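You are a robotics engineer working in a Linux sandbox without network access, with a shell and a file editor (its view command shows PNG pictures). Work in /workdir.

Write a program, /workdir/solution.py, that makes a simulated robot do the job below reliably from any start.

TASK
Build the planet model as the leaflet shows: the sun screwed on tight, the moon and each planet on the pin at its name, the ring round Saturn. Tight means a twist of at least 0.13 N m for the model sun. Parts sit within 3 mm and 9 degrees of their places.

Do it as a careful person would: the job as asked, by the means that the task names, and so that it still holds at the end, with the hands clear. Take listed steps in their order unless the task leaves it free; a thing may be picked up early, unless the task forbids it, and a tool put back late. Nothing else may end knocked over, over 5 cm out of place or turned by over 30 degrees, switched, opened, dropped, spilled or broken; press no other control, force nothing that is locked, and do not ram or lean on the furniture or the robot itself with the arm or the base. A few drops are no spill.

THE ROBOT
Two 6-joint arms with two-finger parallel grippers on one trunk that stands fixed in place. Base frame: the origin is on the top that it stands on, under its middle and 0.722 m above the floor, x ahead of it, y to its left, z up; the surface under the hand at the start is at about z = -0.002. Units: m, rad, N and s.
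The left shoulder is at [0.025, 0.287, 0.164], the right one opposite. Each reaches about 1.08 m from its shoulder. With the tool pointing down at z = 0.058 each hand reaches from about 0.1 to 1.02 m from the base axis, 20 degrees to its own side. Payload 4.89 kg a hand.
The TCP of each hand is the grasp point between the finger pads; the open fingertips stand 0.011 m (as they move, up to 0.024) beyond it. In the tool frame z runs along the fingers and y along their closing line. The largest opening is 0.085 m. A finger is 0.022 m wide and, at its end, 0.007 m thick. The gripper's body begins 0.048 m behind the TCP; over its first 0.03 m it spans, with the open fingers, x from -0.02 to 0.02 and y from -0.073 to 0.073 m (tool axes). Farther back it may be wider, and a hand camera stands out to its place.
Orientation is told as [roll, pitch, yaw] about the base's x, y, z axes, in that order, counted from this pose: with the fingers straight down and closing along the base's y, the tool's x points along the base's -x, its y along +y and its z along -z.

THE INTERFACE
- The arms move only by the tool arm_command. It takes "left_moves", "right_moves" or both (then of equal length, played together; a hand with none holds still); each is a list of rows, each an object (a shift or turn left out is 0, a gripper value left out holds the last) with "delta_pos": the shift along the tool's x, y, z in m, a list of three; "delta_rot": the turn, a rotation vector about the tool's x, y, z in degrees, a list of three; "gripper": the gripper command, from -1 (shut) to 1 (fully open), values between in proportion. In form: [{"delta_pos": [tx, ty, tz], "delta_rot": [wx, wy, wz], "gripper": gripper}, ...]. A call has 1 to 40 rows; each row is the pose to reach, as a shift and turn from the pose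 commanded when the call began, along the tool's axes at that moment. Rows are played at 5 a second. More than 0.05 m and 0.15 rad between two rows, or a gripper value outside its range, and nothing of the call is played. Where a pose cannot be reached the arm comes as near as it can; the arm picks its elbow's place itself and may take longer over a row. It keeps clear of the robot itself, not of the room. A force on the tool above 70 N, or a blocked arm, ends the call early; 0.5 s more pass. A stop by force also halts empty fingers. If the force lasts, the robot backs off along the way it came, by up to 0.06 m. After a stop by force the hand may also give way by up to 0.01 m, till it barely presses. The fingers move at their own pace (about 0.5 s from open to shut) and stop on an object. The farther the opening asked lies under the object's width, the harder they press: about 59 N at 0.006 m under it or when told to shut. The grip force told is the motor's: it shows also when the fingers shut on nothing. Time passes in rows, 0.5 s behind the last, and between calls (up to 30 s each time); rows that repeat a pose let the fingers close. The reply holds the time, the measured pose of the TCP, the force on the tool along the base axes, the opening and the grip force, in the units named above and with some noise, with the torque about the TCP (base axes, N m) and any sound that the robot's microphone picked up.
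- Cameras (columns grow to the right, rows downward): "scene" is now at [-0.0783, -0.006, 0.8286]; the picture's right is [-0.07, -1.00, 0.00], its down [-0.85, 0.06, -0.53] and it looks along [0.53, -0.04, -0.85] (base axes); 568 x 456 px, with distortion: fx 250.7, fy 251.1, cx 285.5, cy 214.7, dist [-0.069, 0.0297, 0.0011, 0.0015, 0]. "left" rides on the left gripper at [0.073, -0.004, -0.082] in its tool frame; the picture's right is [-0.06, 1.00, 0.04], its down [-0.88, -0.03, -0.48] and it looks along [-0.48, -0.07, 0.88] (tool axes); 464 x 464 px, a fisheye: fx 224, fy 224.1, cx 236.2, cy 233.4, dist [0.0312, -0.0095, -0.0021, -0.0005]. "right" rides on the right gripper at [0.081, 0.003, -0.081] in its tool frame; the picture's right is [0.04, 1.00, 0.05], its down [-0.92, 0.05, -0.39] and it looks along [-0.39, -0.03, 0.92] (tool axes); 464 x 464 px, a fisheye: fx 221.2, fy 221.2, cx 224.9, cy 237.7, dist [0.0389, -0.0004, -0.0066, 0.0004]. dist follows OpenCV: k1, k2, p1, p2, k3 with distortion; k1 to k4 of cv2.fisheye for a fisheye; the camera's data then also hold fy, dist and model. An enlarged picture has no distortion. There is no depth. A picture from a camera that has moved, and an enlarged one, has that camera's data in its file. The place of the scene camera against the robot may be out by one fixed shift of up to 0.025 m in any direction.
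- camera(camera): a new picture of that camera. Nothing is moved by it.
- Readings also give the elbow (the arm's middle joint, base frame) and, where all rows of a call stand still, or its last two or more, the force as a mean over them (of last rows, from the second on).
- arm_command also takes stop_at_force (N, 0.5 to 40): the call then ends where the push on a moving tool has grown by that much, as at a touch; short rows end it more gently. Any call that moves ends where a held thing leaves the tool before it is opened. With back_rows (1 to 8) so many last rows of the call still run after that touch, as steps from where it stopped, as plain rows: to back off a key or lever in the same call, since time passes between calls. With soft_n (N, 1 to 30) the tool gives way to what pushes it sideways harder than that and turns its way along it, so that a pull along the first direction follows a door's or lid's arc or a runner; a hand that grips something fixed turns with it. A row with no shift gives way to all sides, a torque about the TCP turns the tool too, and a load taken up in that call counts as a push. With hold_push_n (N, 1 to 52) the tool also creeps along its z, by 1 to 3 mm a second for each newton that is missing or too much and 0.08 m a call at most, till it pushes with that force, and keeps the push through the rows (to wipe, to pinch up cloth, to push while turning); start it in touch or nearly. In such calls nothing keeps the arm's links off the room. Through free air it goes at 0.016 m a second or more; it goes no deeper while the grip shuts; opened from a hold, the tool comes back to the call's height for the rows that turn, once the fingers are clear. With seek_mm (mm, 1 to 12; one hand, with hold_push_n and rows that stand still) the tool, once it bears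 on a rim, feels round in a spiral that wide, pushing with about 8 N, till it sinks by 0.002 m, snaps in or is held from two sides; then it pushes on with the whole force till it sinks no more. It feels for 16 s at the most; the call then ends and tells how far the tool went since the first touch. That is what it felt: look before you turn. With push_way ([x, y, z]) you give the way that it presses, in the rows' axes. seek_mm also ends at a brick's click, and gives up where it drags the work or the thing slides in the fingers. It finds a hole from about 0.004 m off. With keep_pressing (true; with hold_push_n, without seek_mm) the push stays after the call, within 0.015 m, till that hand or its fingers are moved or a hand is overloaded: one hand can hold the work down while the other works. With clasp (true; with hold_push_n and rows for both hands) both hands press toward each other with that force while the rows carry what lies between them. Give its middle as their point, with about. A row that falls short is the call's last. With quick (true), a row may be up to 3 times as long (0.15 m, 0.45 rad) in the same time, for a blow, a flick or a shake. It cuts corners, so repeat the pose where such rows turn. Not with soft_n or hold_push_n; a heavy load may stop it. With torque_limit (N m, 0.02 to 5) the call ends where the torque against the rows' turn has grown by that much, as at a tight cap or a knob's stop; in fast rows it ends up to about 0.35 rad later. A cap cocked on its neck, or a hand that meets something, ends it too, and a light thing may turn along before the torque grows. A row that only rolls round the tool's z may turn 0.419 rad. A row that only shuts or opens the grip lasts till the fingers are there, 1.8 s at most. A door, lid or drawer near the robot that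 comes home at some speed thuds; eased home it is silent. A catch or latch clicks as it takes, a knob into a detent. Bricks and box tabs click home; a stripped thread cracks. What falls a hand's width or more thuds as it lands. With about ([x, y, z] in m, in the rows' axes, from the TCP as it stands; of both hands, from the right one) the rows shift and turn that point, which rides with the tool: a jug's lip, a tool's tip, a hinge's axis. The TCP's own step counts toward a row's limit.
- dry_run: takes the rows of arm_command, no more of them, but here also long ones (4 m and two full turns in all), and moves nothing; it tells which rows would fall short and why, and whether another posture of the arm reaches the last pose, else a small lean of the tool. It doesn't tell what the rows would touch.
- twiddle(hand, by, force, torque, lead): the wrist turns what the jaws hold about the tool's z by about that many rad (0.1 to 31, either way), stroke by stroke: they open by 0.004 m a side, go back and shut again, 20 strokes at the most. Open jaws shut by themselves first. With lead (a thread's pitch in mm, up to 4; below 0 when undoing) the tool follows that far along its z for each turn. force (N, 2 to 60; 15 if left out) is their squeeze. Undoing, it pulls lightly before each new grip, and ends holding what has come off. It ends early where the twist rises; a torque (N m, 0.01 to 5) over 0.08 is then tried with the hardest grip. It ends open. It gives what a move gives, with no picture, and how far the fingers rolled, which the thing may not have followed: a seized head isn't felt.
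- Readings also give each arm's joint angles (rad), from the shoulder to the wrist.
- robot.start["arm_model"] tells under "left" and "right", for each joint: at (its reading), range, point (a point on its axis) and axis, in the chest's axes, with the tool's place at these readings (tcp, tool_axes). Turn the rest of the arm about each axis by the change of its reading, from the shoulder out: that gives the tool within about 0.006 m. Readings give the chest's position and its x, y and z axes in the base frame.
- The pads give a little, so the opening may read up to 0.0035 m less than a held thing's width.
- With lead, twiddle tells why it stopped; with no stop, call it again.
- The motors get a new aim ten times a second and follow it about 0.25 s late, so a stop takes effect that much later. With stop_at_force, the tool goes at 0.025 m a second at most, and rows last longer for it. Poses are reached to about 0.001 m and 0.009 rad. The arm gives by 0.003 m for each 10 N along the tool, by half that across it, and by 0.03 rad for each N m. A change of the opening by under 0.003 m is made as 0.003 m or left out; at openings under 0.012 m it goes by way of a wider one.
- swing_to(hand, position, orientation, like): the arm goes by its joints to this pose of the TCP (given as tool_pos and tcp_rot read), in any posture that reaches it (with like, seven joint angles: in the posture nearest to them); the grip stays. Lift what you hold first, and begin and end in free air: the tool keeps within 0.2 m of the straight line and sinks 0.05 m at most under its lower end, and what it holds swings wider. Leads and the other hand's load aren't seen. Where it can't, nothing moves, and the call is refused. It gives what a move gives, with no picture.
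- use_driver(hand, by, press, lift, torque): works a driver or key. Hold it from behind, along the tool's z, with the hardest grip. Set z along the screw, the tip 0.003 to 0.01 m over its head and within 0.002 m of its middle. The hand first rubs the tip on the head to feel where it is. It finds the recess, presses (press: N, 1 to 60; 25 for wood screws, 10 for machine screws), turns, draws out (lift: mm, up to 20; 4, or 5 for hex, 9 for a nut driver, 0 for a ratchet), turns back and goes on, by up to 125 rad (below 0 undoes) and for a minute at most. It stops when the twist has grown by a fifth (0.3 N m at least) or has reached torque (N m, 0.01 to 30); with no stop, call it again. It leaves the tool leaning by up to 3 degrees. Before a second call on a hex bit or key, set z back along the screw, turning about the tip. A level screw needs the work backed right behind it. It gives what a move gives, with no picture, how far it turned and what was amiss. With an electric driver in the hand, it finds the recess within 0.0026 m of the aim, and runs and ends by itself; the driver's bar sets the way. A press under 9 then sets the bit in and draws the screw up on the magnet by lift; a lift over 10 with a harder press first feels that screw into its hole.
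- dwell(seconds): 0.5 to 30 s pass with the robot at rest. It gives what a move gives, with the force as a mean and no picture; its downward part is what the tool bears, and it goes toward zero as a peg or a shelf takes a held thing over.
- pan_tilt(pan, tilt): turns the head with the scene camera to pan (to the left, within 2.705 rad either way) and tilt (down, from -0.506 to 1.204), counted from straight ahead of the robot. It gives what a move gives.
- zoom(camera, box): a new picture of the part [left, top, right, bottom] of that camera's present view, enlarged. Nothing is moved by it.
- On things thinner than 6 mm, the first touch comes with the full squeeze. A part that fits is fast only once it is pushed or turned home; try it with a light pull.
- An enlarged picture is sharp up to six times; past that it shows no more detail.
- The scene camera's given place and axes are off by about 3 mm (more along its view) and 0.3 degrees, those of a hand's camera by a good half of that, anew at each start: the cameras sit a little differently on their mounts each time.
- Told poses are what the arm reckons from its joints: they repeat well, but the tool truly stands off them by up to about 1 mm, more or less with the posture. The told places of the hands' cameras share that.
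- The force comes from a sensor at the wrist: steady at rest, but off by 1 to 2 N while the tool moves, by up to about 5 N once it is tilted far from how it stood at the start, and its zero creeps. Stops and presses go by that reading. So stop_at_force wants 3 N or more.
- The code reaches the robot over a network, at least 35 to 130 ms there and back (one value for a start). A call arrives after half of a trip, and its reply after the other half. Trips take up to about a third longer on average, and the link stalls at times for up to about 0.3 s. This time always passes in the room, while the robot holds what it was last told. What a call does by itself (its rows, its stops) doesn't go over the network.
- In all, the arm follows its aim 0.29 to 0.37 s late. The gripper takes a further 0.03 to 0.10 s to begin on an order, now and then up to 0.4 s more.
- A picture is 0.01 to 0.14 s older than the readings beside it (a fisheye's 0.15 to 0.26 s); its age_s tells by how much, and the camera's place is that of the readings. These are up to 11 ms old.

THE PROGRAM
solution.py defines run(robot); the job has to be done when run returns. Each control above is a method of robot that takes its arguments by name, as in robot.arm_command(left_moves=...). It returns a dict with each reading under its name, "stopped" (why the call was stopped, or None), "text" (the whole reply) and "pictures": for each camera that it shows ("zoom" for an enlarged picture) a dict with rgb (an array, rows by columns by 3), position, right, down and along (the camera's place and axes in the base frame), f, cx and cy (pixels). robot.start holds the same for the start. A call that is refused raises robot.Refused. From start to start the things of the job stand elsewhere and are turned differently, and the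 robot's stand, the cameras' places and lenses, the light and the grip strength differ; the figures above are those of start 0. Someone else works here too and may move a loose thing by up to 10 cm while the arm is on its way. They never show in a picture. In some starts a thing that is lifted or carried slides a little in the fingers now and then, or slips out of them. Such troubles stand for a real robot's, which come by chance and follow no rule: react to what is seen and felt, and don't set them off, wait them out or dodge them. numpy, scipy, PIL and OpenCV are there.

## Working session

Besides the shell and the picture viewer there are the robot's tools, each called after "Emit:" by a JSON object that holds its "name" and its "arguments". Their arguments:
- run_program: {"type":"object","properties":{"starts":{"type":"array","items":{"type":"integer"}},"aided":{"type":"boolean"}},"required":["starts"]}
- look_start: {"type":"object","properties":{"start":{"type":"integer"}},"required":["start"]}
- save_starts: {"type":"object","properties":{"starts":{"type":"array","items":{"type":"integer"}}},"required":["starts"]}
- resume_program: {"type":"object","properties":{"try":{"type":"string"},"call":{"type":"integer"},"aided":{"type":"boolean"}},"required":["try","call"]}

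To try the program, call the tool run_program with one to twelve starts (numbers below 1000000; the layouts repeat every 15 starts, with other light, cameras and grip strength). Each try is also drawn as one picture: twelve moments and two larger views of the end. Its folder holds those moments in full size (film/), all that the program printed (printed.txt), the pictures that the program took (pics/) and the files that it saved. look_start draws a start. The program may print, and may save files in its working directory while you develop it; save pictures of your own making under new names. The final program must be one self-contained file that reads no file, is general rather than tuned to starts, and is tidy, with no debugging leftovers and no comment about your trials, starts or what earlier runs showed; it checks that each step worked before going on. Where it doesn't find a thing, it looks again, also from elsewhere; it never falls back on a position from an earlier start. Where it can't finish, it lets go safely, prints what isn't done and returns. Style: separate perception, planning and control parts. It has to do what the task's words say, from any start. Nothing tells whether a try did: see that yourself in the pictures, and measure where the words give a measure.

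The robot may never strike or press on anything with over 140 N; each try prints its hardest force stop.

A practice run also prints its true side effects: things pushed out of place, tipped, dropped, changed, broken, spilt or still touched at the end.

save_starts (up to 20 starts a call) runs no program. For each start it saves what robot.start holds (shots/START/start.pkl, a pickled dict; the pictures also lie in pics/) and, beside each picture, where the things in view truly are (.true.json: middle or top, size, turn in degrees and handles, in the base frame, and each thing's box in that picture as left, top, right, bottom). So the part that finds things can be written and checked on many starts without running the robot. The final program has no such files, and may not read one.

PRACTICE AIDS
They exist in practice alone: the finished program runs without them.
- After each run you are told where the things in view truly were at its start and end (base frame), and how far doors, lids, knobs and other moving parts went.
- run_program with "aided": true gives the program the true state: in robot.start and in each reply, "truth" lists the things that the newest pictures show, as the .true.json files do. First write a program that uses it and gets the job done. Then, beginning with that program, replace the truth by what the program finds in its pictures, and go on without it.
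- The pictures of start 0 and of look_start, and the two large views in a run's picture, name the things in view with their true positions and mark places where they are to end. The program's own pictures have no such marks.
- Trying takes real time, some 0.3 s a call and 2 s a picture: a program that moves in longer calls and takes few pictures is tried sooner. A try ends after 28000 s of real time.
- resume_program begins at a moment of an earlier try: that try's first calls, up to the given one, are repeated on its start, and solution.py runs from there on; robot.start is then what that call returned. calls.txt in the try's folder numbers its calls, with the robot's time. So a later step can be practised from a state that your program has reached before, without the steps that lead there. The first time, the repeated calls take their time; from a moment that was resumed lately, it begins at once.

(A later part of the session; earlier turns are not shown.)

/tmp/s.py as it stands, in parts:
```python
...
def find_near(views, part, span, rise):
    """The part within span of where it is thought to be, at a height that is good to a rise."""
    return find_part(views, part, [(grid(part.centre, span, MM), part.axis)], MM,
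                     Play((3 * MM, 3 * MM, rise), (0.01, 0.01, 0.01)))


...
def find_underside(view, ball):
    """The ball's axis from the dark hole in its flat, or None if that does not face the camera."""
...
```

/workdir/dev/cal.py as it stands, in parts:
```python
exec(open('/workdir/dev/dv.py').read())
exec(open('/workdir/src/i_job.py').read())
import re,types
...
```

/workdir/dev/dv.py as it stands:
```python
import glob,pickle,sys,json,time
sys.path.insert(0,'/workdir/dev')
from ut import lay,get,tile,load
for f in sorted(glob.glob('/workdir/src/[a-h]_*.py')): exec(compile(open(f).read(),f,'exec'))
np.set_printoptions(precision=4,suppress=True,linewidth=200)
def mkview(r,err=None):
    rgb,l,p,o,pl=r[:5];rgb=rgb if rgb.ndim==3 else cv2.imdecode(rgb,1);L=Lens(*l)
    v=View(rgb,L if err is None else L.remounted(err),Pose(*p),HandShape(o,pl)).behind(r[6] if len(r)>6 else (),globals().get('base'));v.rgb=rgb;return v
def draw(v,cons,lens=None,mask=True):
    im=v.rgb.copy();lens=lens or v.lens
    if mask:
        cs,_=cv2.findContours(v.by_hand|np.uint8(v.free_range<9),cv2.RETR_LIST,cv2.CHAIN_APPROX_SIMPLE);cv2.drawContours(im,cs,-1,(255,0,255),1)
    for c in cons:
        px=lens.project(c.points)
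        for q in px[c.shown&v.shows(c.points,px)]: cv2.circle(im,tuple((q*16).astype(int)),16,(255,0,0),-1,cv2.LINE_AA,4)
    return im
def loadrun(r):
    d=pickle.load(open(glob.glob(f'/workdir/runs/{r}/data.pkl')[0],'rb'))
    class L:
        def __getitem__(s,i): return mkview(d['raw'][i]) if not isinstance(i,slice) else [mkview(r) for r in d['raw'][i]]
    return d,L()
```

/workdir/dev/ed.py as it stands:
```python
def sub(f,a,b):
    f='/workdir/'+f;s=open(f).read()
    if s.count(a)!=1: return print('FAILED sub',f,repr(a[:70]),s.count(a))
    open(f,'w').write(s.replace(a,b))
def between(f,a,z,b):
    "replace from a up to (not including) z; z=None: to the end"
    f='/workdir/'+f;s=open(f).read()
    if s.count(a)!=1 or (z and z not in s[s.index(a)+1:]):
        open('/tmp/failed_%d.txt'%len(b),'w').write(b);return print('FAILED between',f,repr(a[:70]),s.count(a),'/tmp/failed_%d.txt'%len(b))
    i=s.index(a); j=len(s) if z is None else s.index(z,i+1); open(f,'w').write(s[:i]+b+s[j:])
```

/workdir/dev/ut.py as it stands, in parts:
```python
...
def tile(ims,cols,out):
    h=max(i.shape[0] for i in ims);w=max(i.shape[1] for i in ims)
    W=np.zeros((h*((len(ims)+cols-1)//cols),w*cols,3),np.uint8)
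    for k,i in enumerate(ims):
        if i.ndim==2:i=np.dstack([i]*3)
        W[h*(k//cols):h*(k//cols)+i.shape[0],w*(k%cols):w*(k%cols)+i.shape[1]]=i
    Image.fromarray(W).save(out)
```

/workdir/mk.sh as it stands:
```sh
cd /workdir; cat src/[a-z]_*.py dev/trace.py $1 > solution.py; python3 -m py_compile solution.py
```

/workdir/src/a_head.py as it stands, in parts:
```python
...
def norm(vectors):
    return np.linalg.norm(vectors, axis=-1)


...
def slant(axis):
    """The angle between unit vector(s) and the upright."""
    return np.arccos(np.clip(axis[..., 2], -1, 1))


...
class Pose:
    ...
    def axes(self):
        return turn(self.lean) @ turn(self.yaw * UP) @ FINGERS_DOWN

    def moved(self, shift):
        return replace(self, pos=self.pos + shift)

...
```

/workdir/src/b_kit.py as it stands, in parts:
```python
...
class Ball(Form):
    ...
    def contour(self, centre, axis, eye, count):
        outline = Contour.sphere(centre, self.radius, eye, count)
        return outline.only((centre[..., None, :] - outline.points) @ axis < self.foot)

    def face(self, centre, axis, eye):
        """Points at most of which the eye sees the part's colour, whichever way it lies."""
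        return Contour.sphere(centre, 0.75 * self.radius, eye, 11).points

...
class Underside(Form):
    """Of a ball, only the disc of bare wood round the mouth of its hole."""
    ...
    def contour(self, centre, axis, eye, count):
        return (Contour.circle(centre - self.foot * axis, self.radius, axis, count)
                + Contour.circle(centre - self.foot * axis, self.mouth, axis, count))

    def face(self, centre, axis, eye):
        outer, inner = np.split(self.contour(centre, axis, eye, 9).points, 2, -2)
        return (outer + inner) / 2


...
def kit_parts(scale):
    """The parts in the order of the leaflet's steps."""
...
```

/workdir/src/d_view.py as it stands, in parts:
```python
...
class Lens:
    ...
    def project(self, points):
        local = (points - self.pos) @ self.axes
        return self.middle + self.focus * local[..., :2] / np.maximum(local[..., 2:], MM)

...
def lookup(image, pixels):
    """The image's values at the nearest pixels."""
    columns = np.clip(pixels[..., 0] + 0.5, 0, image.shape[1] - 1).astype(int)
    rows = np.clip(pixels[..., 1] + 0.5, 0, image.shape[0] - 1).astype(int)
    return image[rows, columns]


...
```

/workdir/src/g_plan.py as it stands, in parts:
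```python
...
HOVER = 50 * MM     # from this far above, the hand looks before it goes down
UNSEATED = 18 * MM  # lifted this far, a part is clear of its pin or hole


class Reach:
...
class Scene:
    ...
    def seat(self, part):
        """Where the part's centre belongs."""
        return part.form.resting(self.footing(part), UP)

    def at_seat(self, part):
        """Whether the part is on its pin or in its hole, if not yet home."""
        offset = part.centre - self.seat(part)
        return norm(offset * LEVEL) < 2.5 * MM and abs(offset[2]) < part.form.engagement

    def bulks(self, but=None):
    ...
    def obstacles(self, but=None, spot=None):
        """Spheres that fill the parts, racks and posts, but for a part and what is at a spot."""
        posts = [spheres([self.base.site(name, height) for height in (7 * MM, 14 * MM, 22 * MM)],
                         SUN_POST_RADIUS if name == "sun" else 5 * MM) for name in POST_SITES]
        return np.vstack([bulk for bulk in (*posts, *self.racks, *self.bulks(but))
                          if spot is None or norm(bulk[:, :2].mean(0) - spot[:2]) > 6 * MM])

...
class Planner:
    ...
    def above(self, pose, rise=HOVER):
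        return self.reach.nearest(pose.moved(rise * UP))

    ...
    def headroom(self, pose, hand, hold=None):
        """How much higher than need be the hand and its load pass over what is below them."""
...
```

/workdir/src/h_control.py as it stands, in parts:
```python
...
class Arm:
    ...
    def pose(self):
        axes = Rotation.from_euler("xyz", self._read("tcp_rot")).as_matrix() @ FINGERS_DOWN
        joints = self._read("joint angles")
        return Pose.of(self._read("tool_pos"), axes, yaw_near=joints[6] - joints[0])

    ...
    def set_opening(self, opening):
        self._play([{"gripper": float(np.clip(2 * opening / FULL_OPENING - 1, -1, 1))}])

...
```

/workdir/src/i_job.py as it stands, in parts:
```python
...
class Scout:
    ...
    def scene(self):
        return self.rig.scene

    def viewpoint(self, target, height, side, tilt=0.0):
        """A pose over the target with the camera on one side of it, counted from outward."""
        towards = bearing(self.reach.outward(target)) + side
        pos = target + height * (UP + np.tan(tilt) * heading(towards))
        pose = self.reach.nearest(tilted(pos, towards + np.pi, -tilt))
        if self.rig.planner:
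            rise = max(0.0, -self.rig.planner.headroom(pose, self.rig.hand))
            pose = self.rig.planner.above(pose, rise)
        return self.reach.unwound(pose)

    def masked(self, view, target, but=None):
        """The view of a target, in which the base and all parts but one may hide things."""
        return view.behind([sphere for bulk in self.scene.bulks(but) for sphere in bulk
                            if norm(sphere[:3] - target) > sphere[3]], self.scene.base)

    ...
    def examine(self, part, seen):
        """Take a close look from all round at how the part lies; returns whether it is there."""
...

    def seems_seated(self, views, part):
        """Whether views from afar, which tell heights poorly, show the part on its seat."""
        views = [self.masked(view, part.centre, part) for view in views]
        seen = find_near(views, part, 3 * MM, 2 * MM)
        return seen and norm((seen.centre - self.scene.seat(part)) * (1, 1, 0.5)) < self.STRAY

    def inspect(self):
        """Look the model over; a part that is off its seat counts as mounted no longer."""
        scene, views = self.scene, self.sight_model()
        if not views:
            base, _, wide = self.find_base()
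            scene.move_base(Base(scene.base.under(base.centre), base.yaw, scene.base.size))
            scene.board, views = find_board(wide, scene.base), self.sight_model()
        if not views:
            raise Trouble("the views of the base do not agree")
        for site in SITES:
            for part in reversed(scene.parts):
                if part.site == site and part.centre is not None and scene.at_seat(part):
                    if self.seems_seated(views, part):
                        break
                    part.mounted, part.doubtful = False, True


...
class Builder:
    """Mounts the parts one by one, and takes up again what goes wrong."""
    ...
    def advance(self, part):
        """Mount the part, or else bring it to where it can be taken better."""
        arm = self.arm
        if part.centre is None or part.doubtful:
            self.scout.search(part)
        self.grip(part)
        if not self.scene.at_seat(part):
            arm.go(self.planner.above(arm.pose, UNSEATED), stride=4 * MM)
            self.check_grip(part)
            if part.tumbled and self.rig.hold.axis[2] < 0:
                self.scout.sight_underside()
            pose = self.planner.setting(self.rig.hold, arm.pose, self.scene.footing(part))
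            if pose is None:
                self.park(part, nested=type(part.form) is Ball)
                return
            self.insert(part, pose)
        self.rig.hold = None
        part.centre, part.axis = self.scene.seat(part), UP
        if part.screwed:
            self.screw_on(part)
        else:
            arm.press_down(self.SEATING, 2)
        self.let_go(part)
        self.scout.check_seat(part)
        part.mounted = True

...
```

```bash
cd /workdir; L=$(ls -d runs/046*)/log.txt; sed -n 51,128p $L | sed 's/0\.\([0-9]\{3\}\)/\1/g; s/, /,/g' | awk '{a[NR]=$0} /^move/ && a[NR-1] ~ /^0684/ {print a[NR-4]; print a[NR-3]; print a[NR-2]; print a[NR-1]; print $0; print ""}' | cut -c1-120; cat src/c_hand.py; ls runs/042_start88/pics | wc -l
```

```text
0565 [3444,-0412,1136] 0572 0.1 [-0.1,-0.2,-0.4] ([343,-041,099],0,126.0) ([344,-041,099],0,139.0) [373,052,069] 
0 [3444,-0412,1139] 0569 70.5 [-0.1,0.0,0.4] ([343,-041,099],0,126.0) ([344,-041,099],0,139.0) [373,052,069] 
0575 [3444,-0412,1139] 0572 0.2 [-0.2,0.0,-0.2] ([343,-041,099],0,126.0) ([344,-041,099],0,139.0) [373,052,069] 
0684 [3444,-0413,1138] 0684 0.0 [-0.3,0.2,-0.3] ([341,-046,099],4,126.0) ([341,-046,099],4,138.0) [373,052,069] 
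move [341,-046,1137] 0684 0.0 [0.0,-0.5,-0.7] ([341,-046,099],3,126.0) ([342,-045,0.1],3,138.0) [373,052,069] 

0565 [3436,-0419,1136] 0572 0.1 [-0.3,0.0,-0.2] ([343,-041,099],0,124.0) ([343,-041,099],0,142.0) [373,052,069] 
0 [3436,-0419,1138] 0565 69.7 [-0.3,-0.2,0.3] ([343,-041,099],0,124.0) ([343,-041,099],0,142.0) [373,052,069] 
0575 [3436,-0419,1138] 058 0.2 [-0.5,-0.1,0.3] ([343,-041,099],1,124.0) ([343,-0.04,099],1,144.0) [373,052,069] 
0684 [3436,-0419,1137] 0691 0.1 [-0.5,-0.2,0.0] ([346,-036,101],1,124.0) ([346,-037,099],3,144.0) [373,052,069] 
move [3464,-0356,1135] 0691 0.1 [-1.0,-0.5,-0.6] ([344,-0.04,099],0,124.0) ([344,-0.04,099],0,144.0) [373,052,069] 

0565 [3443,-0417,1139] 0572 0.0 [-0.7,-0.6,-0.1] ([344,-041,099],1,124.0) ([343,-041,099],1,144.0) [373,052,069] 
0 [3443,-0417,1141] 0565 70.8 [-0.7,-0.6,0.2] ([344,-041,099],1,125.0) ([343,-041,0.1],1,144.0) [373,052,069] 
0575 [3443,-0417,114] 058 0.1 [-0.9,-0.8,-0.2] ([344,-0.04,099],0,124.0) ([343,-041,099],0,144.0) [373,052,069] 
0684 [3443,-0417,114] 0691 0.0 [-0.7,-0.6,-0.2] ([347,-036,101],2,124.0) ([346,-036,099],3,144.0) [373,052,069] 
move [3469,-0355,1138] 0691 0.0 [-0.7,-1.0,0.0] ([349,-029,102],1,123.0) ([348,-0.03,099],9,143.0) [373,052,069] 

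# ======================================================================================
# The hand
# ======================================================================================

FULL_OPENING = 85 * MM
PAD_WIDTH = 22 * MM


def fingertip_reach(opening):
    """How far the fingertips stand beyond the TCP; they swing out as the jaws close."""
    link, spread = 57.5 * MM, 37 * MM - (FULL_OPENING - opening) / 2
    return np.sqrt(link ** 2 - spread ** 2) - 33 * MM


class HandShape:
    """The gripper and its camera at one opening, as convex prisms along the tool's x."""

    def __init__(self, opening, lens):
        self.opening = opening
        pad, tip = opening / 2 / MM, fingertip_reach(opening) / MM
        knuckle_y = np.interp(pad, [0, 10, 25, 42.5], [60, 64, 68, 70])
        knuckle_z = np.interp(pad, [0, 10, 25, 42.5], [-64, -69, -77, -88])
        finger = [(pad, tip), (pad + 7.5, tip), (pad + 14, tip - 5), (pad + 14, tip - 38),
                  (pad, tip - 38)]
        inner_link = [(pad, tip - 42), (pad + 7, tip - 37), (pad + 14, tip - 42), (20, -82),
                      (6, -80)]
        outer_link = [(pad + 7, tip - 35), (pad + 16, tip - 36), (pad + 32, tip - 47),
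                      (knuckle_y, knuckle_z + 3), (knuckle_y, knuckle_z - 7), (30, -90)]
        prisms = [(-width, width, np.array(outline) * (side, 1)) for side in (-1, 1)
                  for width, outline in ((11, finger), (19.5, inner_link), (14.5, outer_link))]
        x, y, z = lens / MM
        boxes = [(-20, 20, -22, 22, -90, -50),
                 (-20, 20, -43, 43, -250, -74),
                 (-31, 31, -31, 31, -250, -86),
                 (-39, 39, -22, 22, -250, -86),
                 (-55, 55, -55, 55, -300, -190),
                 (-55, -30, -19, 19, -122, -80),
                 (x - 17, x + 24, y - 18, y + 18, z - 36, z + 4),
                 (30, x, y - 9, y + 9, z - 45, z - 5)]
        prisms += [(x0, x1, np.array([(y0, z0), (y1, z0), (y1, z1), (y0, z1)]))
                   for x0, x1, y0, y1, z0, z1 in boxes]
        self.prisms = [(x0 * MM, x1 * MM, cv2.convexHull(np.float32(outline))[:, 0] * MM)
                       for x0, x1, outline in prisms]
        self.blocks = [np.array([(x, *corner) for x in (x0, x1) for corner in outline])
                       for x0, x1, outline in self.prisms]
        self.in_sight = [np.maximum(corners, (-1, -1, -0.1)) for corners in self.blocks[:8]]


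class HandSweep:
    """The space that the hand takes up while its jaws open from a width by a gap."""
    CELL = 2 * MM
    LOW, HIGH = np.array([-84, -100, -200]) * MM, np.array([134, 100, 54]) * MM

    def __init__(self, width, gap, lens):
        shapes = [HandShape(opening, lens) for opening in (width, width + gap)]
        self.prisms = shapes[0].prisms + shapes[1].prisms
        self.corners = np.unique(np.vstack(shapes[0].blocks + shapes[1].blocks), axis=0)

    @cached_property
    def _distances(self):
        x, y, z = (np.float32(np.arange(low, high + MM, self.CELL))
                   for low, high in zip(self.LOW, self.HIGH))
        section = np.stack(np.meshgrid(y, z, indexing="ij"), -1)
        nearest = np.float32(np.inf)
        for x0, x1, outline in self.prisms:
            sides = np.roll(outline, -1, 0) - outline
            offsets = section[..., None, :] - outline
            share = np.clip((offsets * sides).sum(-1) / (sides * sides).sum(-1), 0, 1)
            outside = (sides[:, 0] * offsets[..., 1] < sides[:, 1] * offsets[..., 0]).any(-1)
            across = outside * norm(offsets - share[..., None] * sides).min(-1)
            along = x - np.clip(x, x0, x1)
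            nearest = np.minimum(nearest, across ** 2 + along[:, None, None] ** 2)
        return np.sqrt(nearest)

    def distance(self, points):
        """How far points, given in the tool's frame, are from the hand."""
        within = np.clip(points, self.LOW, self.HIGH)
        cells = (within - self.LOW) / self.CELL
        return np.hypot(map_coordinates(self._distances, cells.T, order=1, mode="nearest"),
                        norm(points - within))


410
```

```bash
cd /workdir; cat > /tmp/e.py <<'EOF'
exec(open('dev/ed.py').read())
f='src/g_plan.py'
sub(f,'''UNSEATED = 18 * MM  # lifted this far, a part is clear of its pin or hole
''','''UNSEATED = 18 * MM  # lifted this far, a part is clear of its pin or hole
LEANING = 8.5 * MM  # this far a rod that leans in its hole may take a part aside
''')
sub(f,'''        """Whether the part is on its pin or in its hole, if not yet home."""
        offset = part.centre - self.seat(part)
        return norm(offset * LEVEL) < 2.5 * MM and abs(offset[2]) < part.form.engagement
''','''        """Whether the part is on its pin or in its hole, if leaning or not yet home."""
        offset = part.centre - self.seat(part)
        return (norm(offset * LEVEL) < LEANING and abs(offset[2]) < 0.8 * part.form.engagement
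                and slant(part.axis) < 0.15)
''')
sub(f,'''spot[:2]) > 6 * MM])''','''spot[:2]) > LEANING])''')
f='src/i_job.py'
sub(f,'headroom(pose, self.rig.hand))','headroom(pose, self.rig.hand, self.rig.hold))')
between(f,'''    def seems_seated''','''    def inspect''','''    def review(self, views, part):
        """Whether the part is still on its pin or in its hole; unless it sits true, it is due again.

        The views are from afar and tell heights poorly.
        """
        views = [self.masked(view, part.centre, part) for view in views]
        seen = find_near(views, part, LEANING, 2 * MM)
        if seen and norm((seen.centre - self.scene.seat(part)) * (1, 1, 0.5)) < self.STRAY:
            return True
        part.mounted, part.doubtful = False, True
        return self.examine(part, seen or part) and self.scene.at_seat(part)

''')
sub(f,'''        """Whether the part is still on its pin or in its hole; unless it sits true, it is due again.

        The views are from afar and tell heights poorly.
''','''        """Whether the part is still on its pin or in its hole.

        Unless it sits true, it counts as mounted no longer. Views from afar tell heights poorly.
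''')
sub(f,'''"""Look the model over; a part that is off its seat counts as mounted no longer."""''','''"""Look the model over: the base, and at each site the topmost part that is still there."""''')
between(f,'''                    if self.seems_seated''','''

# =====''','''                    if self.review(views, part):
                        break
''')
sub(f,'''        if not self.scene.at_seat(part):
            arm.go(self.planner.above(arm.pose, UNSEATED), stride=4 * MM)
''','''        if self.scene.at_seat(part):
            arm.go(arm.pose.moved((self.scene.seat(part) - part.centre) * LEVEL), stride=MM)
        else:
            arm.go(self.planner.above(arm.pose, UNSEATED), stride=4 * MM)
''')
EOF
python3 /tmp/e.py
cat > dev/x_lean.py <<'EOF'


def experiment(st, robot):
    rng = np.random.default_rng(int(robot.start['left_tool_pos'][0] * 1e5) + 1)
    let = Builder.let_go; todo = ['Jupiter', 'Saturn', 'the ring', 'Neptune', 'the rod of Saturn']
    def lg(self, part):
        if part.name in todo and self.scene.at_seat(part):
            todo.remove(part.name); arm = self.arm; here = arm.pose
            arm.set_opening(part.form.width + self.planner.JAW_GAP)
            far = self.planner.JAW_GAP / 2 + 0.075 * (part.centre[2] - self.scene.base.centre[2] + 0.01)
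            arm.go(here.moved(rng.choice([-1, 1]) * far * here.axes[:, 1]), stride=MM); arm.go(here, stride=MM)
            print('FAULT lean', part.name); st['P']('FAULT lean')
        return let(self, part)
    Builder.let_go = lg
EOF
sh mk.sh dev/x_lean.py; sed -n '/def review/,/^# ====/p' src/i_job.py
```

```text
    def review(self, views, part):
        """Whether the part is still on its pin or in its hole.

        Unless it sits true, it counts as mounted no longer. Views from afar tell heights poorly.
        """
        views = [self.masked(view, part.centre, part) for view in views]
        seen = find_near(views, part, LEANING, 2 * MM)
        if seen and norm((seen.centre - self.scene.seat(part)) * (1, 1, 0.5)) < self.STRAY:
            return True
        part.mounted, part.doubtful = False, True
        return self.examine(part, seen or part) and self.scene.at_seat(part)

    def inspect(self):
        """Look the model over: the base, and at each site the topmost part that is still there."""
        scene, views = self.scene, self.sight_model()
        if not views:
            base, _, wide = self.find_base()
            scene.move_base(Base(scene.base.under(base.centre), base.yaw, scene.base.size))
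            scene.board, views = find_board(wide, scene.base), self.sight_model()
        if not views:
            raise Trouble("the views of the base do not agree")
        for site in SITES:
            for part in reversed(scene.parts):
                if part.site == site and part.centre is not None and scene.at_seat(part):
                    if self.review(views, part):
                        break


# ======================================================================================
```

Emit:
{"name": "run_program", "arguments": {"starts": [88,89,90,92], "aided": true}}

```text
start 88: the program ran to its end; ended at 1155 s after 624 calls; force stops 0; side effects: none; picture: runs/047_start88/film.png
truly, at the start (base frame, m): model mercury middle [0.189, 0.176, 0.017], turned -118.0 degrees; model venus middle [0.318, 0.151, 0.021], turned 175.0 degrees; model earth middle [0.645, -0.212, 0.022], turned 0.0 degrees; model moon middle [0.645, -0.127, 0.016], turned -87.0 degrees; model mars middle [0.733, -0.201, 0.019], turned 112.0 degrees; long rod middle [0.563, -0.247, 0.047], turned -53.0 degrees; model jupiter middle [0.273, 0.19, 0.031], turned -34.0 degrees; long rod middle [0.213, 0.05, 0.047], turned 0.0 degrees; model saturn middle [0.687, -0.162, 0.027], turned 140.0 degrees; planet ring middle [0.258, 0.118, 0.012], turned 130.0 degrees; short rod middle [0.175, 0.083, 0.033], turned -172.0 degrees; model uranus middle [0.603, -0.176, 0.023], turned -133.0 degrees; short rod middle [0.601, -0.279, 0.033], turned 73.0 degrees; model neptune middle [0.223, 0.232, 0.023], turned -101.0 degrees; model sun middle [0.672, -0.267, 0.027], turned -142.0 degrees; planet model base middle [0.427, -0.052, 0.025], turned 140.0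 degrees
truly, at the end (base frame, m): model mercury middle [0.514, -0.068, 0.048], turned -156.0 degrees; model venus middle [0.437, -0.124, 0.051], turned 175.0 degrees; model earth middle [0.463, -0.044, 0.052], turned 15.0 degrees; model moon middle [0.465, 0.003, 0.047], turned -127.0 degrees; model mars middle [0.396, -0.085, 0.05], turned 112.0 degrees; long rod middle [0.421, 0.005, 0.049], turned -53.0 degrees; model jupiter middle [0.421, 0.005, 0.104], turned -34.0 degrees; long rod middle [0.342, -0.04, 0.049], turned 2.0 degrees; model saturn middle [0.342, -0.04, 0.099], turned 139.0 degrees; planet ring middle [0.343, -0.04, 0.099], turned 130.0 degrees; short rod middle [0.302, 0.015, 0.035], turned -172.0 degrees; model uranus middle [0.373, 0.053, 0.069], turned -133.0 degrees; short rod middle [0.373, 0.053, 0.035], turned 73.0 degrees; model neptune middle [0.302, 0.015, 0.069], turned -102.0 degrees; model sun middle [0.521, -0.133, 0.065], turned -142.0 degrees; planet model base middle [0.428, -0.054, 0.025], turned 140.0 degrees
FAULT lean the rod of Saturn
FAULT lean Jupiter
Trouble: Jupiter does not sit in its place.
FAULT lean Saturn
FAULT lean Neptune
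FAULT lean the ring
Trouble: the ring does not sit in its place.
The planet model is built.

start 89: the program ran to its end; ended at 1352 s after 705 calls; force stops 0; side effects: none; picture: runs/047_start89/film.png
truly, at the start (base frame, m): model mercury middle [0.629, -0.222, 0.014], turned 8.0 degrees; model venus middle [0.272, 0.179, 0.017], turned -116.0 degrees; model earth middle [0.618, -0.303, 0.018], turned -110.0 degrees; model moon middle [0.232, 0.13, 0.012], turned -40.0 degrees; model mars middle [0.703, -0.304, 0.015], turned -47.0 degrees; long rod middle [0.534, -0.326, 0.042], turned -72.0 degrees; model jupiter middle [0.314, 0.132, 0.027], turned 132.0 degrees; long rod middle [0.238, 0.006, 0.042], turned -166.0 degrees; model saturn middle [0.664, -0.261, 0.023], turned 172.0 degrees; planet ring middle [0.291, 0.064, 0.008], turned 134.0 degrees; short rod middle [0.206, 0.042, 0.029], turned 33.0 degrees; model uranus middle [0.582, -0.263, 0.02], turned 178.0 degrees; short rod middle [0.566, -0.362, 0.029], turned -176.0 degrees; model neptune middle [0.352, 0.088, 0.019], turned -71.0 degrees; model sun middle [0.636, -0.351, 0.023], turned 165.0 degrees; leaflet middle [0.231, -0.314, 0.127], turned 125.0 degrees
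truly, at the end (base frame, m): model mercury middle [0.51, -0.147, 0.044], turned -37.0 degrees; model venus middle [0.429, -0.191, 0.047], turned -118.0 degrees; model earth middle [0.465, -0.118, 0.048], turned -87.0 degrees; model moon middle [0.474, -0.073, 0.042], turned -31.0 degrees; model mars middle [0.395, -0.148, 0.045], turned -47.0 degrees; long rod middle [0.35, -0.098, 0.044], turned -69.0 degrees; model jupiter middle [0.431, -0.066, 0.098], turned -93.0 degrees; long rod middle [0.431, -0.066, 0.044], turned -152.0 degrees; model saturn middle [0.35, -0.098, 0.093], turned 176.0 degrees; planet ring middle [0.35, -0.098, 0.093], turned 139.0 degrees; short rod middle [0.391, -0.013, 0.031], turned 33.0 degrees; model uranus middle [0.391, -0.013, 0.064], turned 178.0 degrees; short rod middle [0.318, -0.04, 0.031], turned -176.0 degrees; model neptune middle [0.319, -0.04, 0.064], turned -101.0 degrees; model sun middle [0.508, -0.211, 0.06], turned 154.0 degrees; planet model base middle [0.43, -0.122, 0.022], turned 132.0 degrees
FAULT lean the rod of Saturn
FAULT lean Jupiter
Trouble: Jupiter does not sit in its place.
FAULT lean Saturn
Trouble: Saturn does not sit in its place.
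FAULT lean Neptune
FAULT lean the ring
Trouble: the ring does not sit in its place.
The planet model is built.

start 90: the program ran to its end; ended at 2690 s after 967 calls; force stops 0; side effects: none; picture: runs/047_start90/film.png
truly, at the start (base frame, m): model mercury middle [0.608, -0.243, 0.021], turned 45.0 degrees; model venus middle [0.351, 0.07, 0.024], turned -82.0 degrees; model earth middle [0.593, -0.322, 0.025], turned 155.0 degrees; model moon middle [0.235, 0.115, 0.019], turned 24.0 degrees; model mars middle [0.676, -0.327, 0.022], turned -71.0 degrees; long rod middle [0.511, -0.341, 0.049], turned 27.0 degrees; model jupiter middle [0.315, 0.114, 0.034], turned 70.0 degrees; long rod middle [0.207, 0.031, 0.049], turned -94.0 degrees; model saturn middle [0.641, -0.283, 0.03], turned 129.0 degrees; planet ring middle [0.288, 0.049, 0.016], turned -65.0 degrees; short rod middle [0.541, -0.377, 0.036], turned 153.0 degrees; model uranus middle [0.56, -0.282, 0.027], turned -149.0 degrees; short rod middle [0.237, -0.006, 0.036], turned 173.0 degrees; model neptune middle [0.277, 0.161, 0.026], turned -135.0 degrees; model sun middle [0.636, -0.386, 0.03], turned -135.0 degrees; planet model base middle [0.418, -0.137, 0.028], turned 129.0 degrees
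truly, at the end (base frame, m): model mercury middle [0.496, -0.167, 0.05], turned 0.0 degrees; model venus middle [0.415, -0.206, 0.053], turned -82.0 degrees; model earth middle [0.453, -0.137, 0.054], turned -91.0 degrees; model moon middle [0.463, -0.093, 0.048], turned 25.0 degrees; model mars middle [0.384, -0.164, 0.052], turned -69.0 degrees; long rod middle [0.342, -0.112, 0.05], turned 27.0 degrees; model jupiter middle [0.422, -0.084, 0.102], turned 73.0 degrees; long rod middle [0.422, -0.084, 0.05], turned -71.0 degrees; model saturn middle [0.343, -0.112, 0.098], turned 129.0 degrees; planet ring middle [0.343, -0.112, 0.098], turned -66.0 degrees; short rod middle [0.313, -0.055, 0.038], turned 153.0 degrees; model uranus middle [0.386, -0.031, 0.07], turned -163.0 degrees; short rod middle [0.386, -0.031, 0.038], turned 174.0 degrees; model neptune middle [0.314, -0.055, 0.069], turned -144.0 degrees; model sun middle [0.491, -0.229, 0.066], turned -72.0 degrees; planet model base middle [0.419, -0.14, 0.028], turned 129.0 degrees
FAULT lean the rod of Saturn
FAULT lean Jupiter
Trouble: Jupiter does not sit in its place.
FAULT lean Saturn
Trouble: Saturn does not sit in its place.
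FAULT lean Neptune
FAULT lean the ring
Trouble: the rod of Jupiter is not where it was.
Trouble: the rod of Jupiter is not where it was.
Trouble: the rod of Jupiter is nowhere to be seen.
Not mounted: the rod of Jupiter, Jupiter.

start 92: the program ran to its end; ended at 1191 s after 603 calls; force stops 0; side effects: none; picture: runs/047_start92/film.png
truly, at the start (base frame, m): model mercury middle [0.301, 0.116, 0.019], turned -8.0 degrees; model venus middle [0.67, -0.346, 0.023], turned -161.0 degrees; model earth middle [0.422, 0.067, 0.024], turned -95.0 degrees; model moon middle [0.686, -0.264, 0.018], turned 165.0 degrees; model mars middle [0.757, -0.352, 0.021], turned 60.0 degrees; long rod middle [0.584, -0.364, 0.049], turned -36.0 degrees; model jupiter middle [0.385, 0.114, 0.033], turned 96.0 degrees; long rod middle [0.301, -0.01, 0.049], turned -88.0 degrees; model saturn middle [0.72, -0.306, 0.029], turned 129.0 degrees; planet ring middle [0.358, 0.047, 0.014], turned 136.0 degrees; short rod middle [0.27, 0.028, 0.035], turned 141.0 degrees; model uranus middle [0.636, -0.304, 0.026], turned 44.0 degrees; short rod middle [0.615, -0.403, 0.035], turned -167.0 degrees; model neptune middle [0.345, 0.164, 0.025], turned -91.0 degrees; model sun middle [0.664, -0.427, 0.029], turned 74.0 degrees; leaflet middle [0.273, -0.337, 0.128], turned 137.0 degrees
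truly, at the end (base frame, m): model mercury middle [0.57, -0.181, 0.05], turned 67.0 degrees; model venus middle [0.485, -0.221, 0.053], turned -162.0 degrees; model earth middle [0.525, -0.149, 0.054], turned -140.0 degrees; model moon middle [0.536, -0.103, 0.048], turned 151.0 degrees; model mars middle [0.452, -0.177, 0.052], turned 60.0 degrees; long rod middle [0.41, -0.122, 0.05], turned -31.0 degrees; model jupiter middle [0.494, -0.093, 0.105], turned 97.0 degrees; long rod middle [0.494, -0.093, 0.051], turned -73.0 degrees; model saturn middle [0.41, -0.122, 0.101], turned 131.0 degrees; planet ring middle [0.409, -0.123, 0.1], turned 128.0 degrees; short rod middle [0.38, -0.062, 0.037], turned 141.0 degrees; model uranus middle [0.456, -0.038, 0.071], turned 22.0 degrees; short rod middle [0.456, -0.038, 0.037], turned -167.0 degrees; model neptune middle [0.38, -0.062, 0.07], turned -91.0 degrees; model sun middle [0.565, -0.246, 0.067], turned 104.0 degrees; planet model base middle [0.49, -0.152, 0.027], turned 129.0 degrees
FAULT lean the rod of Saturn
FAULT lean Jupiter
Trouble: Jupiter does not sit in its place.
FAULT lean Saturn
Trouble: Saturn does not sit in its place.
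FAULT lean Neptune
FAULT lean the ring
The planet model is built.
```

```bash
cd /workdir; L=runs/047_start90/log.txt; n=$(grep -n "review .* the rod of Jupiter" $L | head -1 | cut -d: -f1); sed -n "$((n-22)),$((n+50))p" $L | grep -v dwell | cut -c1-170; grep -n "Jupiter" $L | grep -E "find_near|find_lie|find_racked" | head -14 | cut -c1-170
```

```text
  < review True
  > review (v69,v70,v71) moon
    = find_near (v69,v70,v71) moon 0.0085 0.002 -> Seen([463.1, -92.6, 47.3],[0.0, 0.0, 1.0],0.95) (0.1s)
  < review True
  > review (v69,v70,v71) Mars
    = find_near (v69,v70,v71) Mars 0.0085 0.002 -> Seen([383.3, -163.6, 50.7],[0.0, 0.0, 1.0],0.92) (0.2s)
  < review True
  > review (v69,v70,v71) Jupiter
    = find_near (v69,v70,v71) Jupiter 0.0085 0.002 -> Seen([426.8, -83.2, 101.9],[0.0, 0.0, 1.0],0.97) (0.1s)
    > examine Jupiter Seen([426.8, -83.2, 101.9],[0.0, 0.0, 1.0],0.97)
      #388 743.0 arm_c 19 [405.8, -76.8, 162.0] F [-0.2, -1.3, 0.3] w 84.8 T 0.08
      #391 749.0 arm_c 19 [421.7, -104.9, 161.6] F [0.0, 0.4, 0.6] w 84.8 T -0.01
      #394 759.2 arm_c 40 [445.4, -90.6, 161.8] F [0.0, 0.7, -0.4] w 84.8 T 0.02
      #395 760.5 arm_c 3 [447.9, -90.1, 162.2] F [0.3, 0.8, -0.1] w 84.8 T 0.03
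      #398 766.5 arm_c 19 [433.1, -62.4, 162.5] F [-0.1, 0.2, -1.1] w 84.8 T 0.03
      = find_lie (v72,v73,v74,v75) Jupiter -> Seen([426.9, -83.2, 102.3],[0.429, -0.903, 0.021],0.67) (1.0s)
    < examine True
  < review False
  > review (v69,v70,v71) the rod of Jupiter
    = find_near (v69,v70,v71) the rod of Jupiter 0.0085 0.002 -> None (0.0s)
    > examine the rod of Jupiter the rod of Jupiter
      #401 773.4 arm_c 19 [402.1, -78.1, 150.4] F [0.8, -0.4, 0.1] w 84.8 T 0.03
      #404 779.3 arm_c 19 [416.8, -104.3, 150.4] F [-0.1, 0.7, 0.3] w 84.8 T -0.01
      #407 789.6 arm_c 40 [442.0, -91.2, 160.2] F [-0.1, 1.1, -0.3] w 84.8 T 0.04
      #408 790.9 arm_c 3 [443.2, -90.1, 150.2] F [0.1, 1.2, -0.1] w 84.8 T 0.06
      #411 796.8 arm_c 19 [428.8, -62.2, 150.7] F [-0.3, -0.2, -1.0] w 84.8 T 0.02
      = find_lie (v76,v77,v78,v79) the rod of Jupiter -> Seen([425.0, -83.3, 68.9],[0.0, 0.0, 1.0],0.96) (9.0s)
    < examine True
  < review True
  > review (v69,v70,v71) the rod of Saturn
    = find_near (v69,v70,v71) the rod of Saturn 0.0085 0.002 -> Seen([341.2, -112.0, 71.9],[-0.002, -0.002, 1.0],0.88) (0.4s)
  < review True
  > review (v69,v70,v71) the rod of Uranus
    = find_near (v69,v70,v71) the rod of Uranus 0.0085 0.002 -> Seen([385.7, -30.7, 46.0],[0.006, 0.002, 1.0],0.87) (0.4s)
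  < review True
  > review (v69,v70,v71) the rod of Neptune
    = find_near (v69,v70,v71) the rod of Neptune 0.0085 0.002 -> Seen([313.0, -54.0, 46.4],[0.0, -0.001, 1.0],0.90) (0.4s)
  < review True
> advance Saturn
  > grip Saturn
    = grasp  Saturn -> Pose([640.5, -282.9, 41.2],1.57,3) (0.2s)
    #414 816.3 arm_c 34 [640.0, -283.1, 92.4] F [-0.7, 0.6, -0.1] w 84.8 T 0.02
    #415 817.6 arm_c 1 [640.0, -283.1, 92.5] F [-0.9, 0.5, -0.2] w 52.7 T 0.02
    > sight_part Saturn
      = find_near (v80) Saturn 0.008 0 -> Seen([640.1, -283.1, 28.8],[-0.0, 0.001, 1.0],0.96) (0.2s)
    < sight_part [-0.4, 0.5, 0.0]
    #418 822.1 arm_c 11 stop=7.0 [640.0, -282.6, 41.6] F [-0.4, 0.0, -0.7] w 52.7 T 0.02
    > squeeze Saturn
      #419 823.2 arm_c 1 [640.4, -282.7, 41.7] F [1.0, 0.0, 0.3] w 40.8 T 0.02
         TRUTH model saturn [0.641, -0.284, 0.03] tilt 0 yaw 129.0 [0.013, 0.047]
      #420 824.4 arm_c 1 [640.4, -282.8, 41.6] F [-0.2, 0.1, -0.2] w 40.8 T 0.02
         HELD model saturn [0.5, -0.6, 11.7] 0
  #421 826.1 arm_c 5 [640.4, -282.9, 59.3] F [-0.1, 0.1, -1.0] w 40.8 T 0.0
  > insert Saturn Pose([341.9, -111.1, 110.3],1.57,3)
    #422 832.0 arm_c 25 [341.4, -112.1, 162.4] F [0.2, 0.0, -0.6] w 40.8 T 0.01
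    > sight_hold
         TRUTH model saturn [0.342, -0.113, 0.15] tilt 0 yaw 129.0 [0.133, 0.167]
      = find_held v81 Saturn -> Seen([341.3, -112.4, 149.7],[0.007, -0.0, 1.0],0.86) (0.2s)
    > sight_base Saturn
      = track_base (v82) Base([418.1, -138.5, 25.1],128.89,0.9414) -> Base([417.8, -138.5, 25.1],128.88,0.9414) (0.2s)
    #427 836.6 arm_c 4 [342.0, -111.1, 122.7] F [-0.4, 0.4, -0.3] w 40.8 T 0.02
    #428 840.2 arm_c 13 stop=7.0 [342.0, -111.5, 110.4] F [-0.5, -0.2, 1.2] w 40.8 T 0.01 stopped in row 13 FORCE
41:    = find_racked (v8,v9,v10,v11,v12,v13) the rod of Jupiter .. -> Seen([206.3, 30.9, 70.3],[0.002, -0.004, 1.0],0.88) (4.6s)
44:    = find_racked (v8,v9,v10,v11,v12,v13) Jupiter .. -> Seen([315.1, 113.6, 32.9],[0.0, 0.0, 1.0],0.93) (2.6s)
400:      = find_near (v44) the rod of Jupiter 0.008 0 -> Seen([206.8, 30.6, 70.3],[0.002, 0.001, 1.0],0.92) (0.3s)
436:      = find_near (v48) the rod of Jupiter 0.008 0 -> Seen([422.0, -83.2, 72.2],[0.002, 0.001, 1.0],0.91) (0.2s)
584:      = find_near (v64) Jupiter 0.008 0 -> Seen([315.0, 113.8, 32.9],[0.0, 0.0, 1.0],0.92) (0.1s)
625:      = find_near (v68) Jupiter 0.008 0 -> Seen([426.7, -82.7, 101.3],[0.0, 0.0, 1.0],0.92) (0.1s)
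664:    = find_near (v69,v70,v71) Jupiter 0.0085 0.002 -> Seen([426.8, -83.2, 101.9],[0.0, 0.0, 1.0],0.97) (0.1s)
675:      = find_lie (v72,v73,v74,v75) Jupiter -> Seen([426.9, -83.2, 102.3],[0.429, -0.903, 0.021],0.67) (1.0s)
679:    = find_near (v69,v70,v71) the rod of Jupiter 0.0085 0.002 -> None (0.0s)
690:      = find_lie (v76,v77,v78,v79) the rod of Jupiter -> Seen([425.0, -83.3, 68.9],[0.0, 0.0, 1.0],0.96) (9.0s)
793:    = find_near (v85,v86,v87) the rod of Jupiter 0.0085 0.002 -> None (0.0s)
804:      = find_lie (v88,v89,v90,v91) the rod of Jupiter -> Seen([424.9, -83.1, 68.6],[0.0, 0.0, 1.0],0.95) (8.8s)
1075:    = find_near (v121,v122,v123) the rod of Jupiter 0.0085 0.002 -> None (0.0s)
1086:      = find_lie (v124,v125,v126,v127) the rod of Jupiter -> Seen([421.7, -83.3, 68.7],[0.0, 0.0, 1.0],0.90) (9.3s)
```

```bash
cd /workdir; cat > /tmp/v.py <<'EOF'
exec(open('/workdir/dev/dv.py').read())
d,V=loadrun('047_start90'); P=[p for p in kit_parts(0.9414) if p.name=='Jupiter'][0]
P.centre=np.array([426.9,-83.2,102.3])*MM; ims=[]
for i in range(72,76):
    v=V[i]; s=find_underside(v,P); print(i,s)
    disc=max(5.1*MM,.36*P.form.radius); U=Underside(disc,np.sqrt(P.form.radius**2-disc**2),0,3.3*MM)
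    ims.append(draw(v,[U.contour(s.centre,s.axis,v.lens.pos,14)] if s else [],mask=False))
    if s:
        print('wood',lookup(v.colours,v.lens.project(U.face(s.centre,s.axis,v.lens.pos))).round().tolist(),'hole',lookup(v.colours,v.lens.project(s.centre-U.foot*s.axis)))
tile(ims,4,'/tmp/t.png')
EOF
python3 /tmp/v.py; cat dev/x_balls.py; grep -l "find_lie\|find_shown" runs/*/log.txt | tr '\n' ' '
```

```text
72 None
73 None
74 None
75 None


def experiment(st, robot):
    rng = np.random.default_rng(int(robot.start['left_tool_pos'][0] * 1e5) + 5)
    mount = Builder.mount; done = []
    def mnt(self, part):
        arm, sc = self.arm, self.scene
        if part not in done and all(o.mounted for o in sc.under(part)) and rng.random() < SHARE:
            self.grip(part)
            arm.go(self.planner.above(arm.pose, UNSEATED), stride=4 * MM)
            spot = sc.board.to_room([rng.uniform(-0.12, 0.12), -0.095, part.form.foot + rng.uniform(0.02, 0.03)])
            hold = self.rig.hold
            pose = self.planner.setting(replace(hold, axis=turn((0, -0.8, 0)) @ -UP), arm.pose, spot) or self.planner.setting(hold, arm.pose, spot + 0.04 * UP)
            self.rig.travel(self.planner.above(pose, 0))
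            st['P']('FAULT', part.name); self.let_go(part); arm.set_opening(FULL_OPENING); arm.rest(2)
            part.centre, part.doubtful = spot, True
        done.append(part)
        mount(self, part)
    Builder.mount = mnt
SHARE = 1.0
runs/019_start39/log.txt runs/020_start44/log.txt runs/020_start49/log.txt runs/021_start31/log.txt runs/021_start42/log.txt runs/021_start44/log.txt runs/021_start49/log.txt runs/022_start31/log.txt runs/023_start31/log.txt runs/024_start61/log.txt runs/024_start65/log.txt runs/024_start66/log.txt runs/031_start75/log.txt runs/031_start77/log.txt runs/031_start79/log.txt runs/031_start83/log.txt runs/033_start75/log.txt runs/033_start77/log.txt runs/033_start80/log.txt runs/034_start75/log.txt runs/034_start77/log.txt runs/034_start83/log.txt runs/034_start86/log.txt runs/035_start100/log.txt runs/035_start86/log.txt runs/035_start87/log.txt runs/035_start91/log.txt runs/042_start202/log.txt runs/042_start88/log.txt runs/047_start88/log.txt runs/047_start89/log.txt runs/047_start90/log.txt runs/047_start92/log.txt 
```

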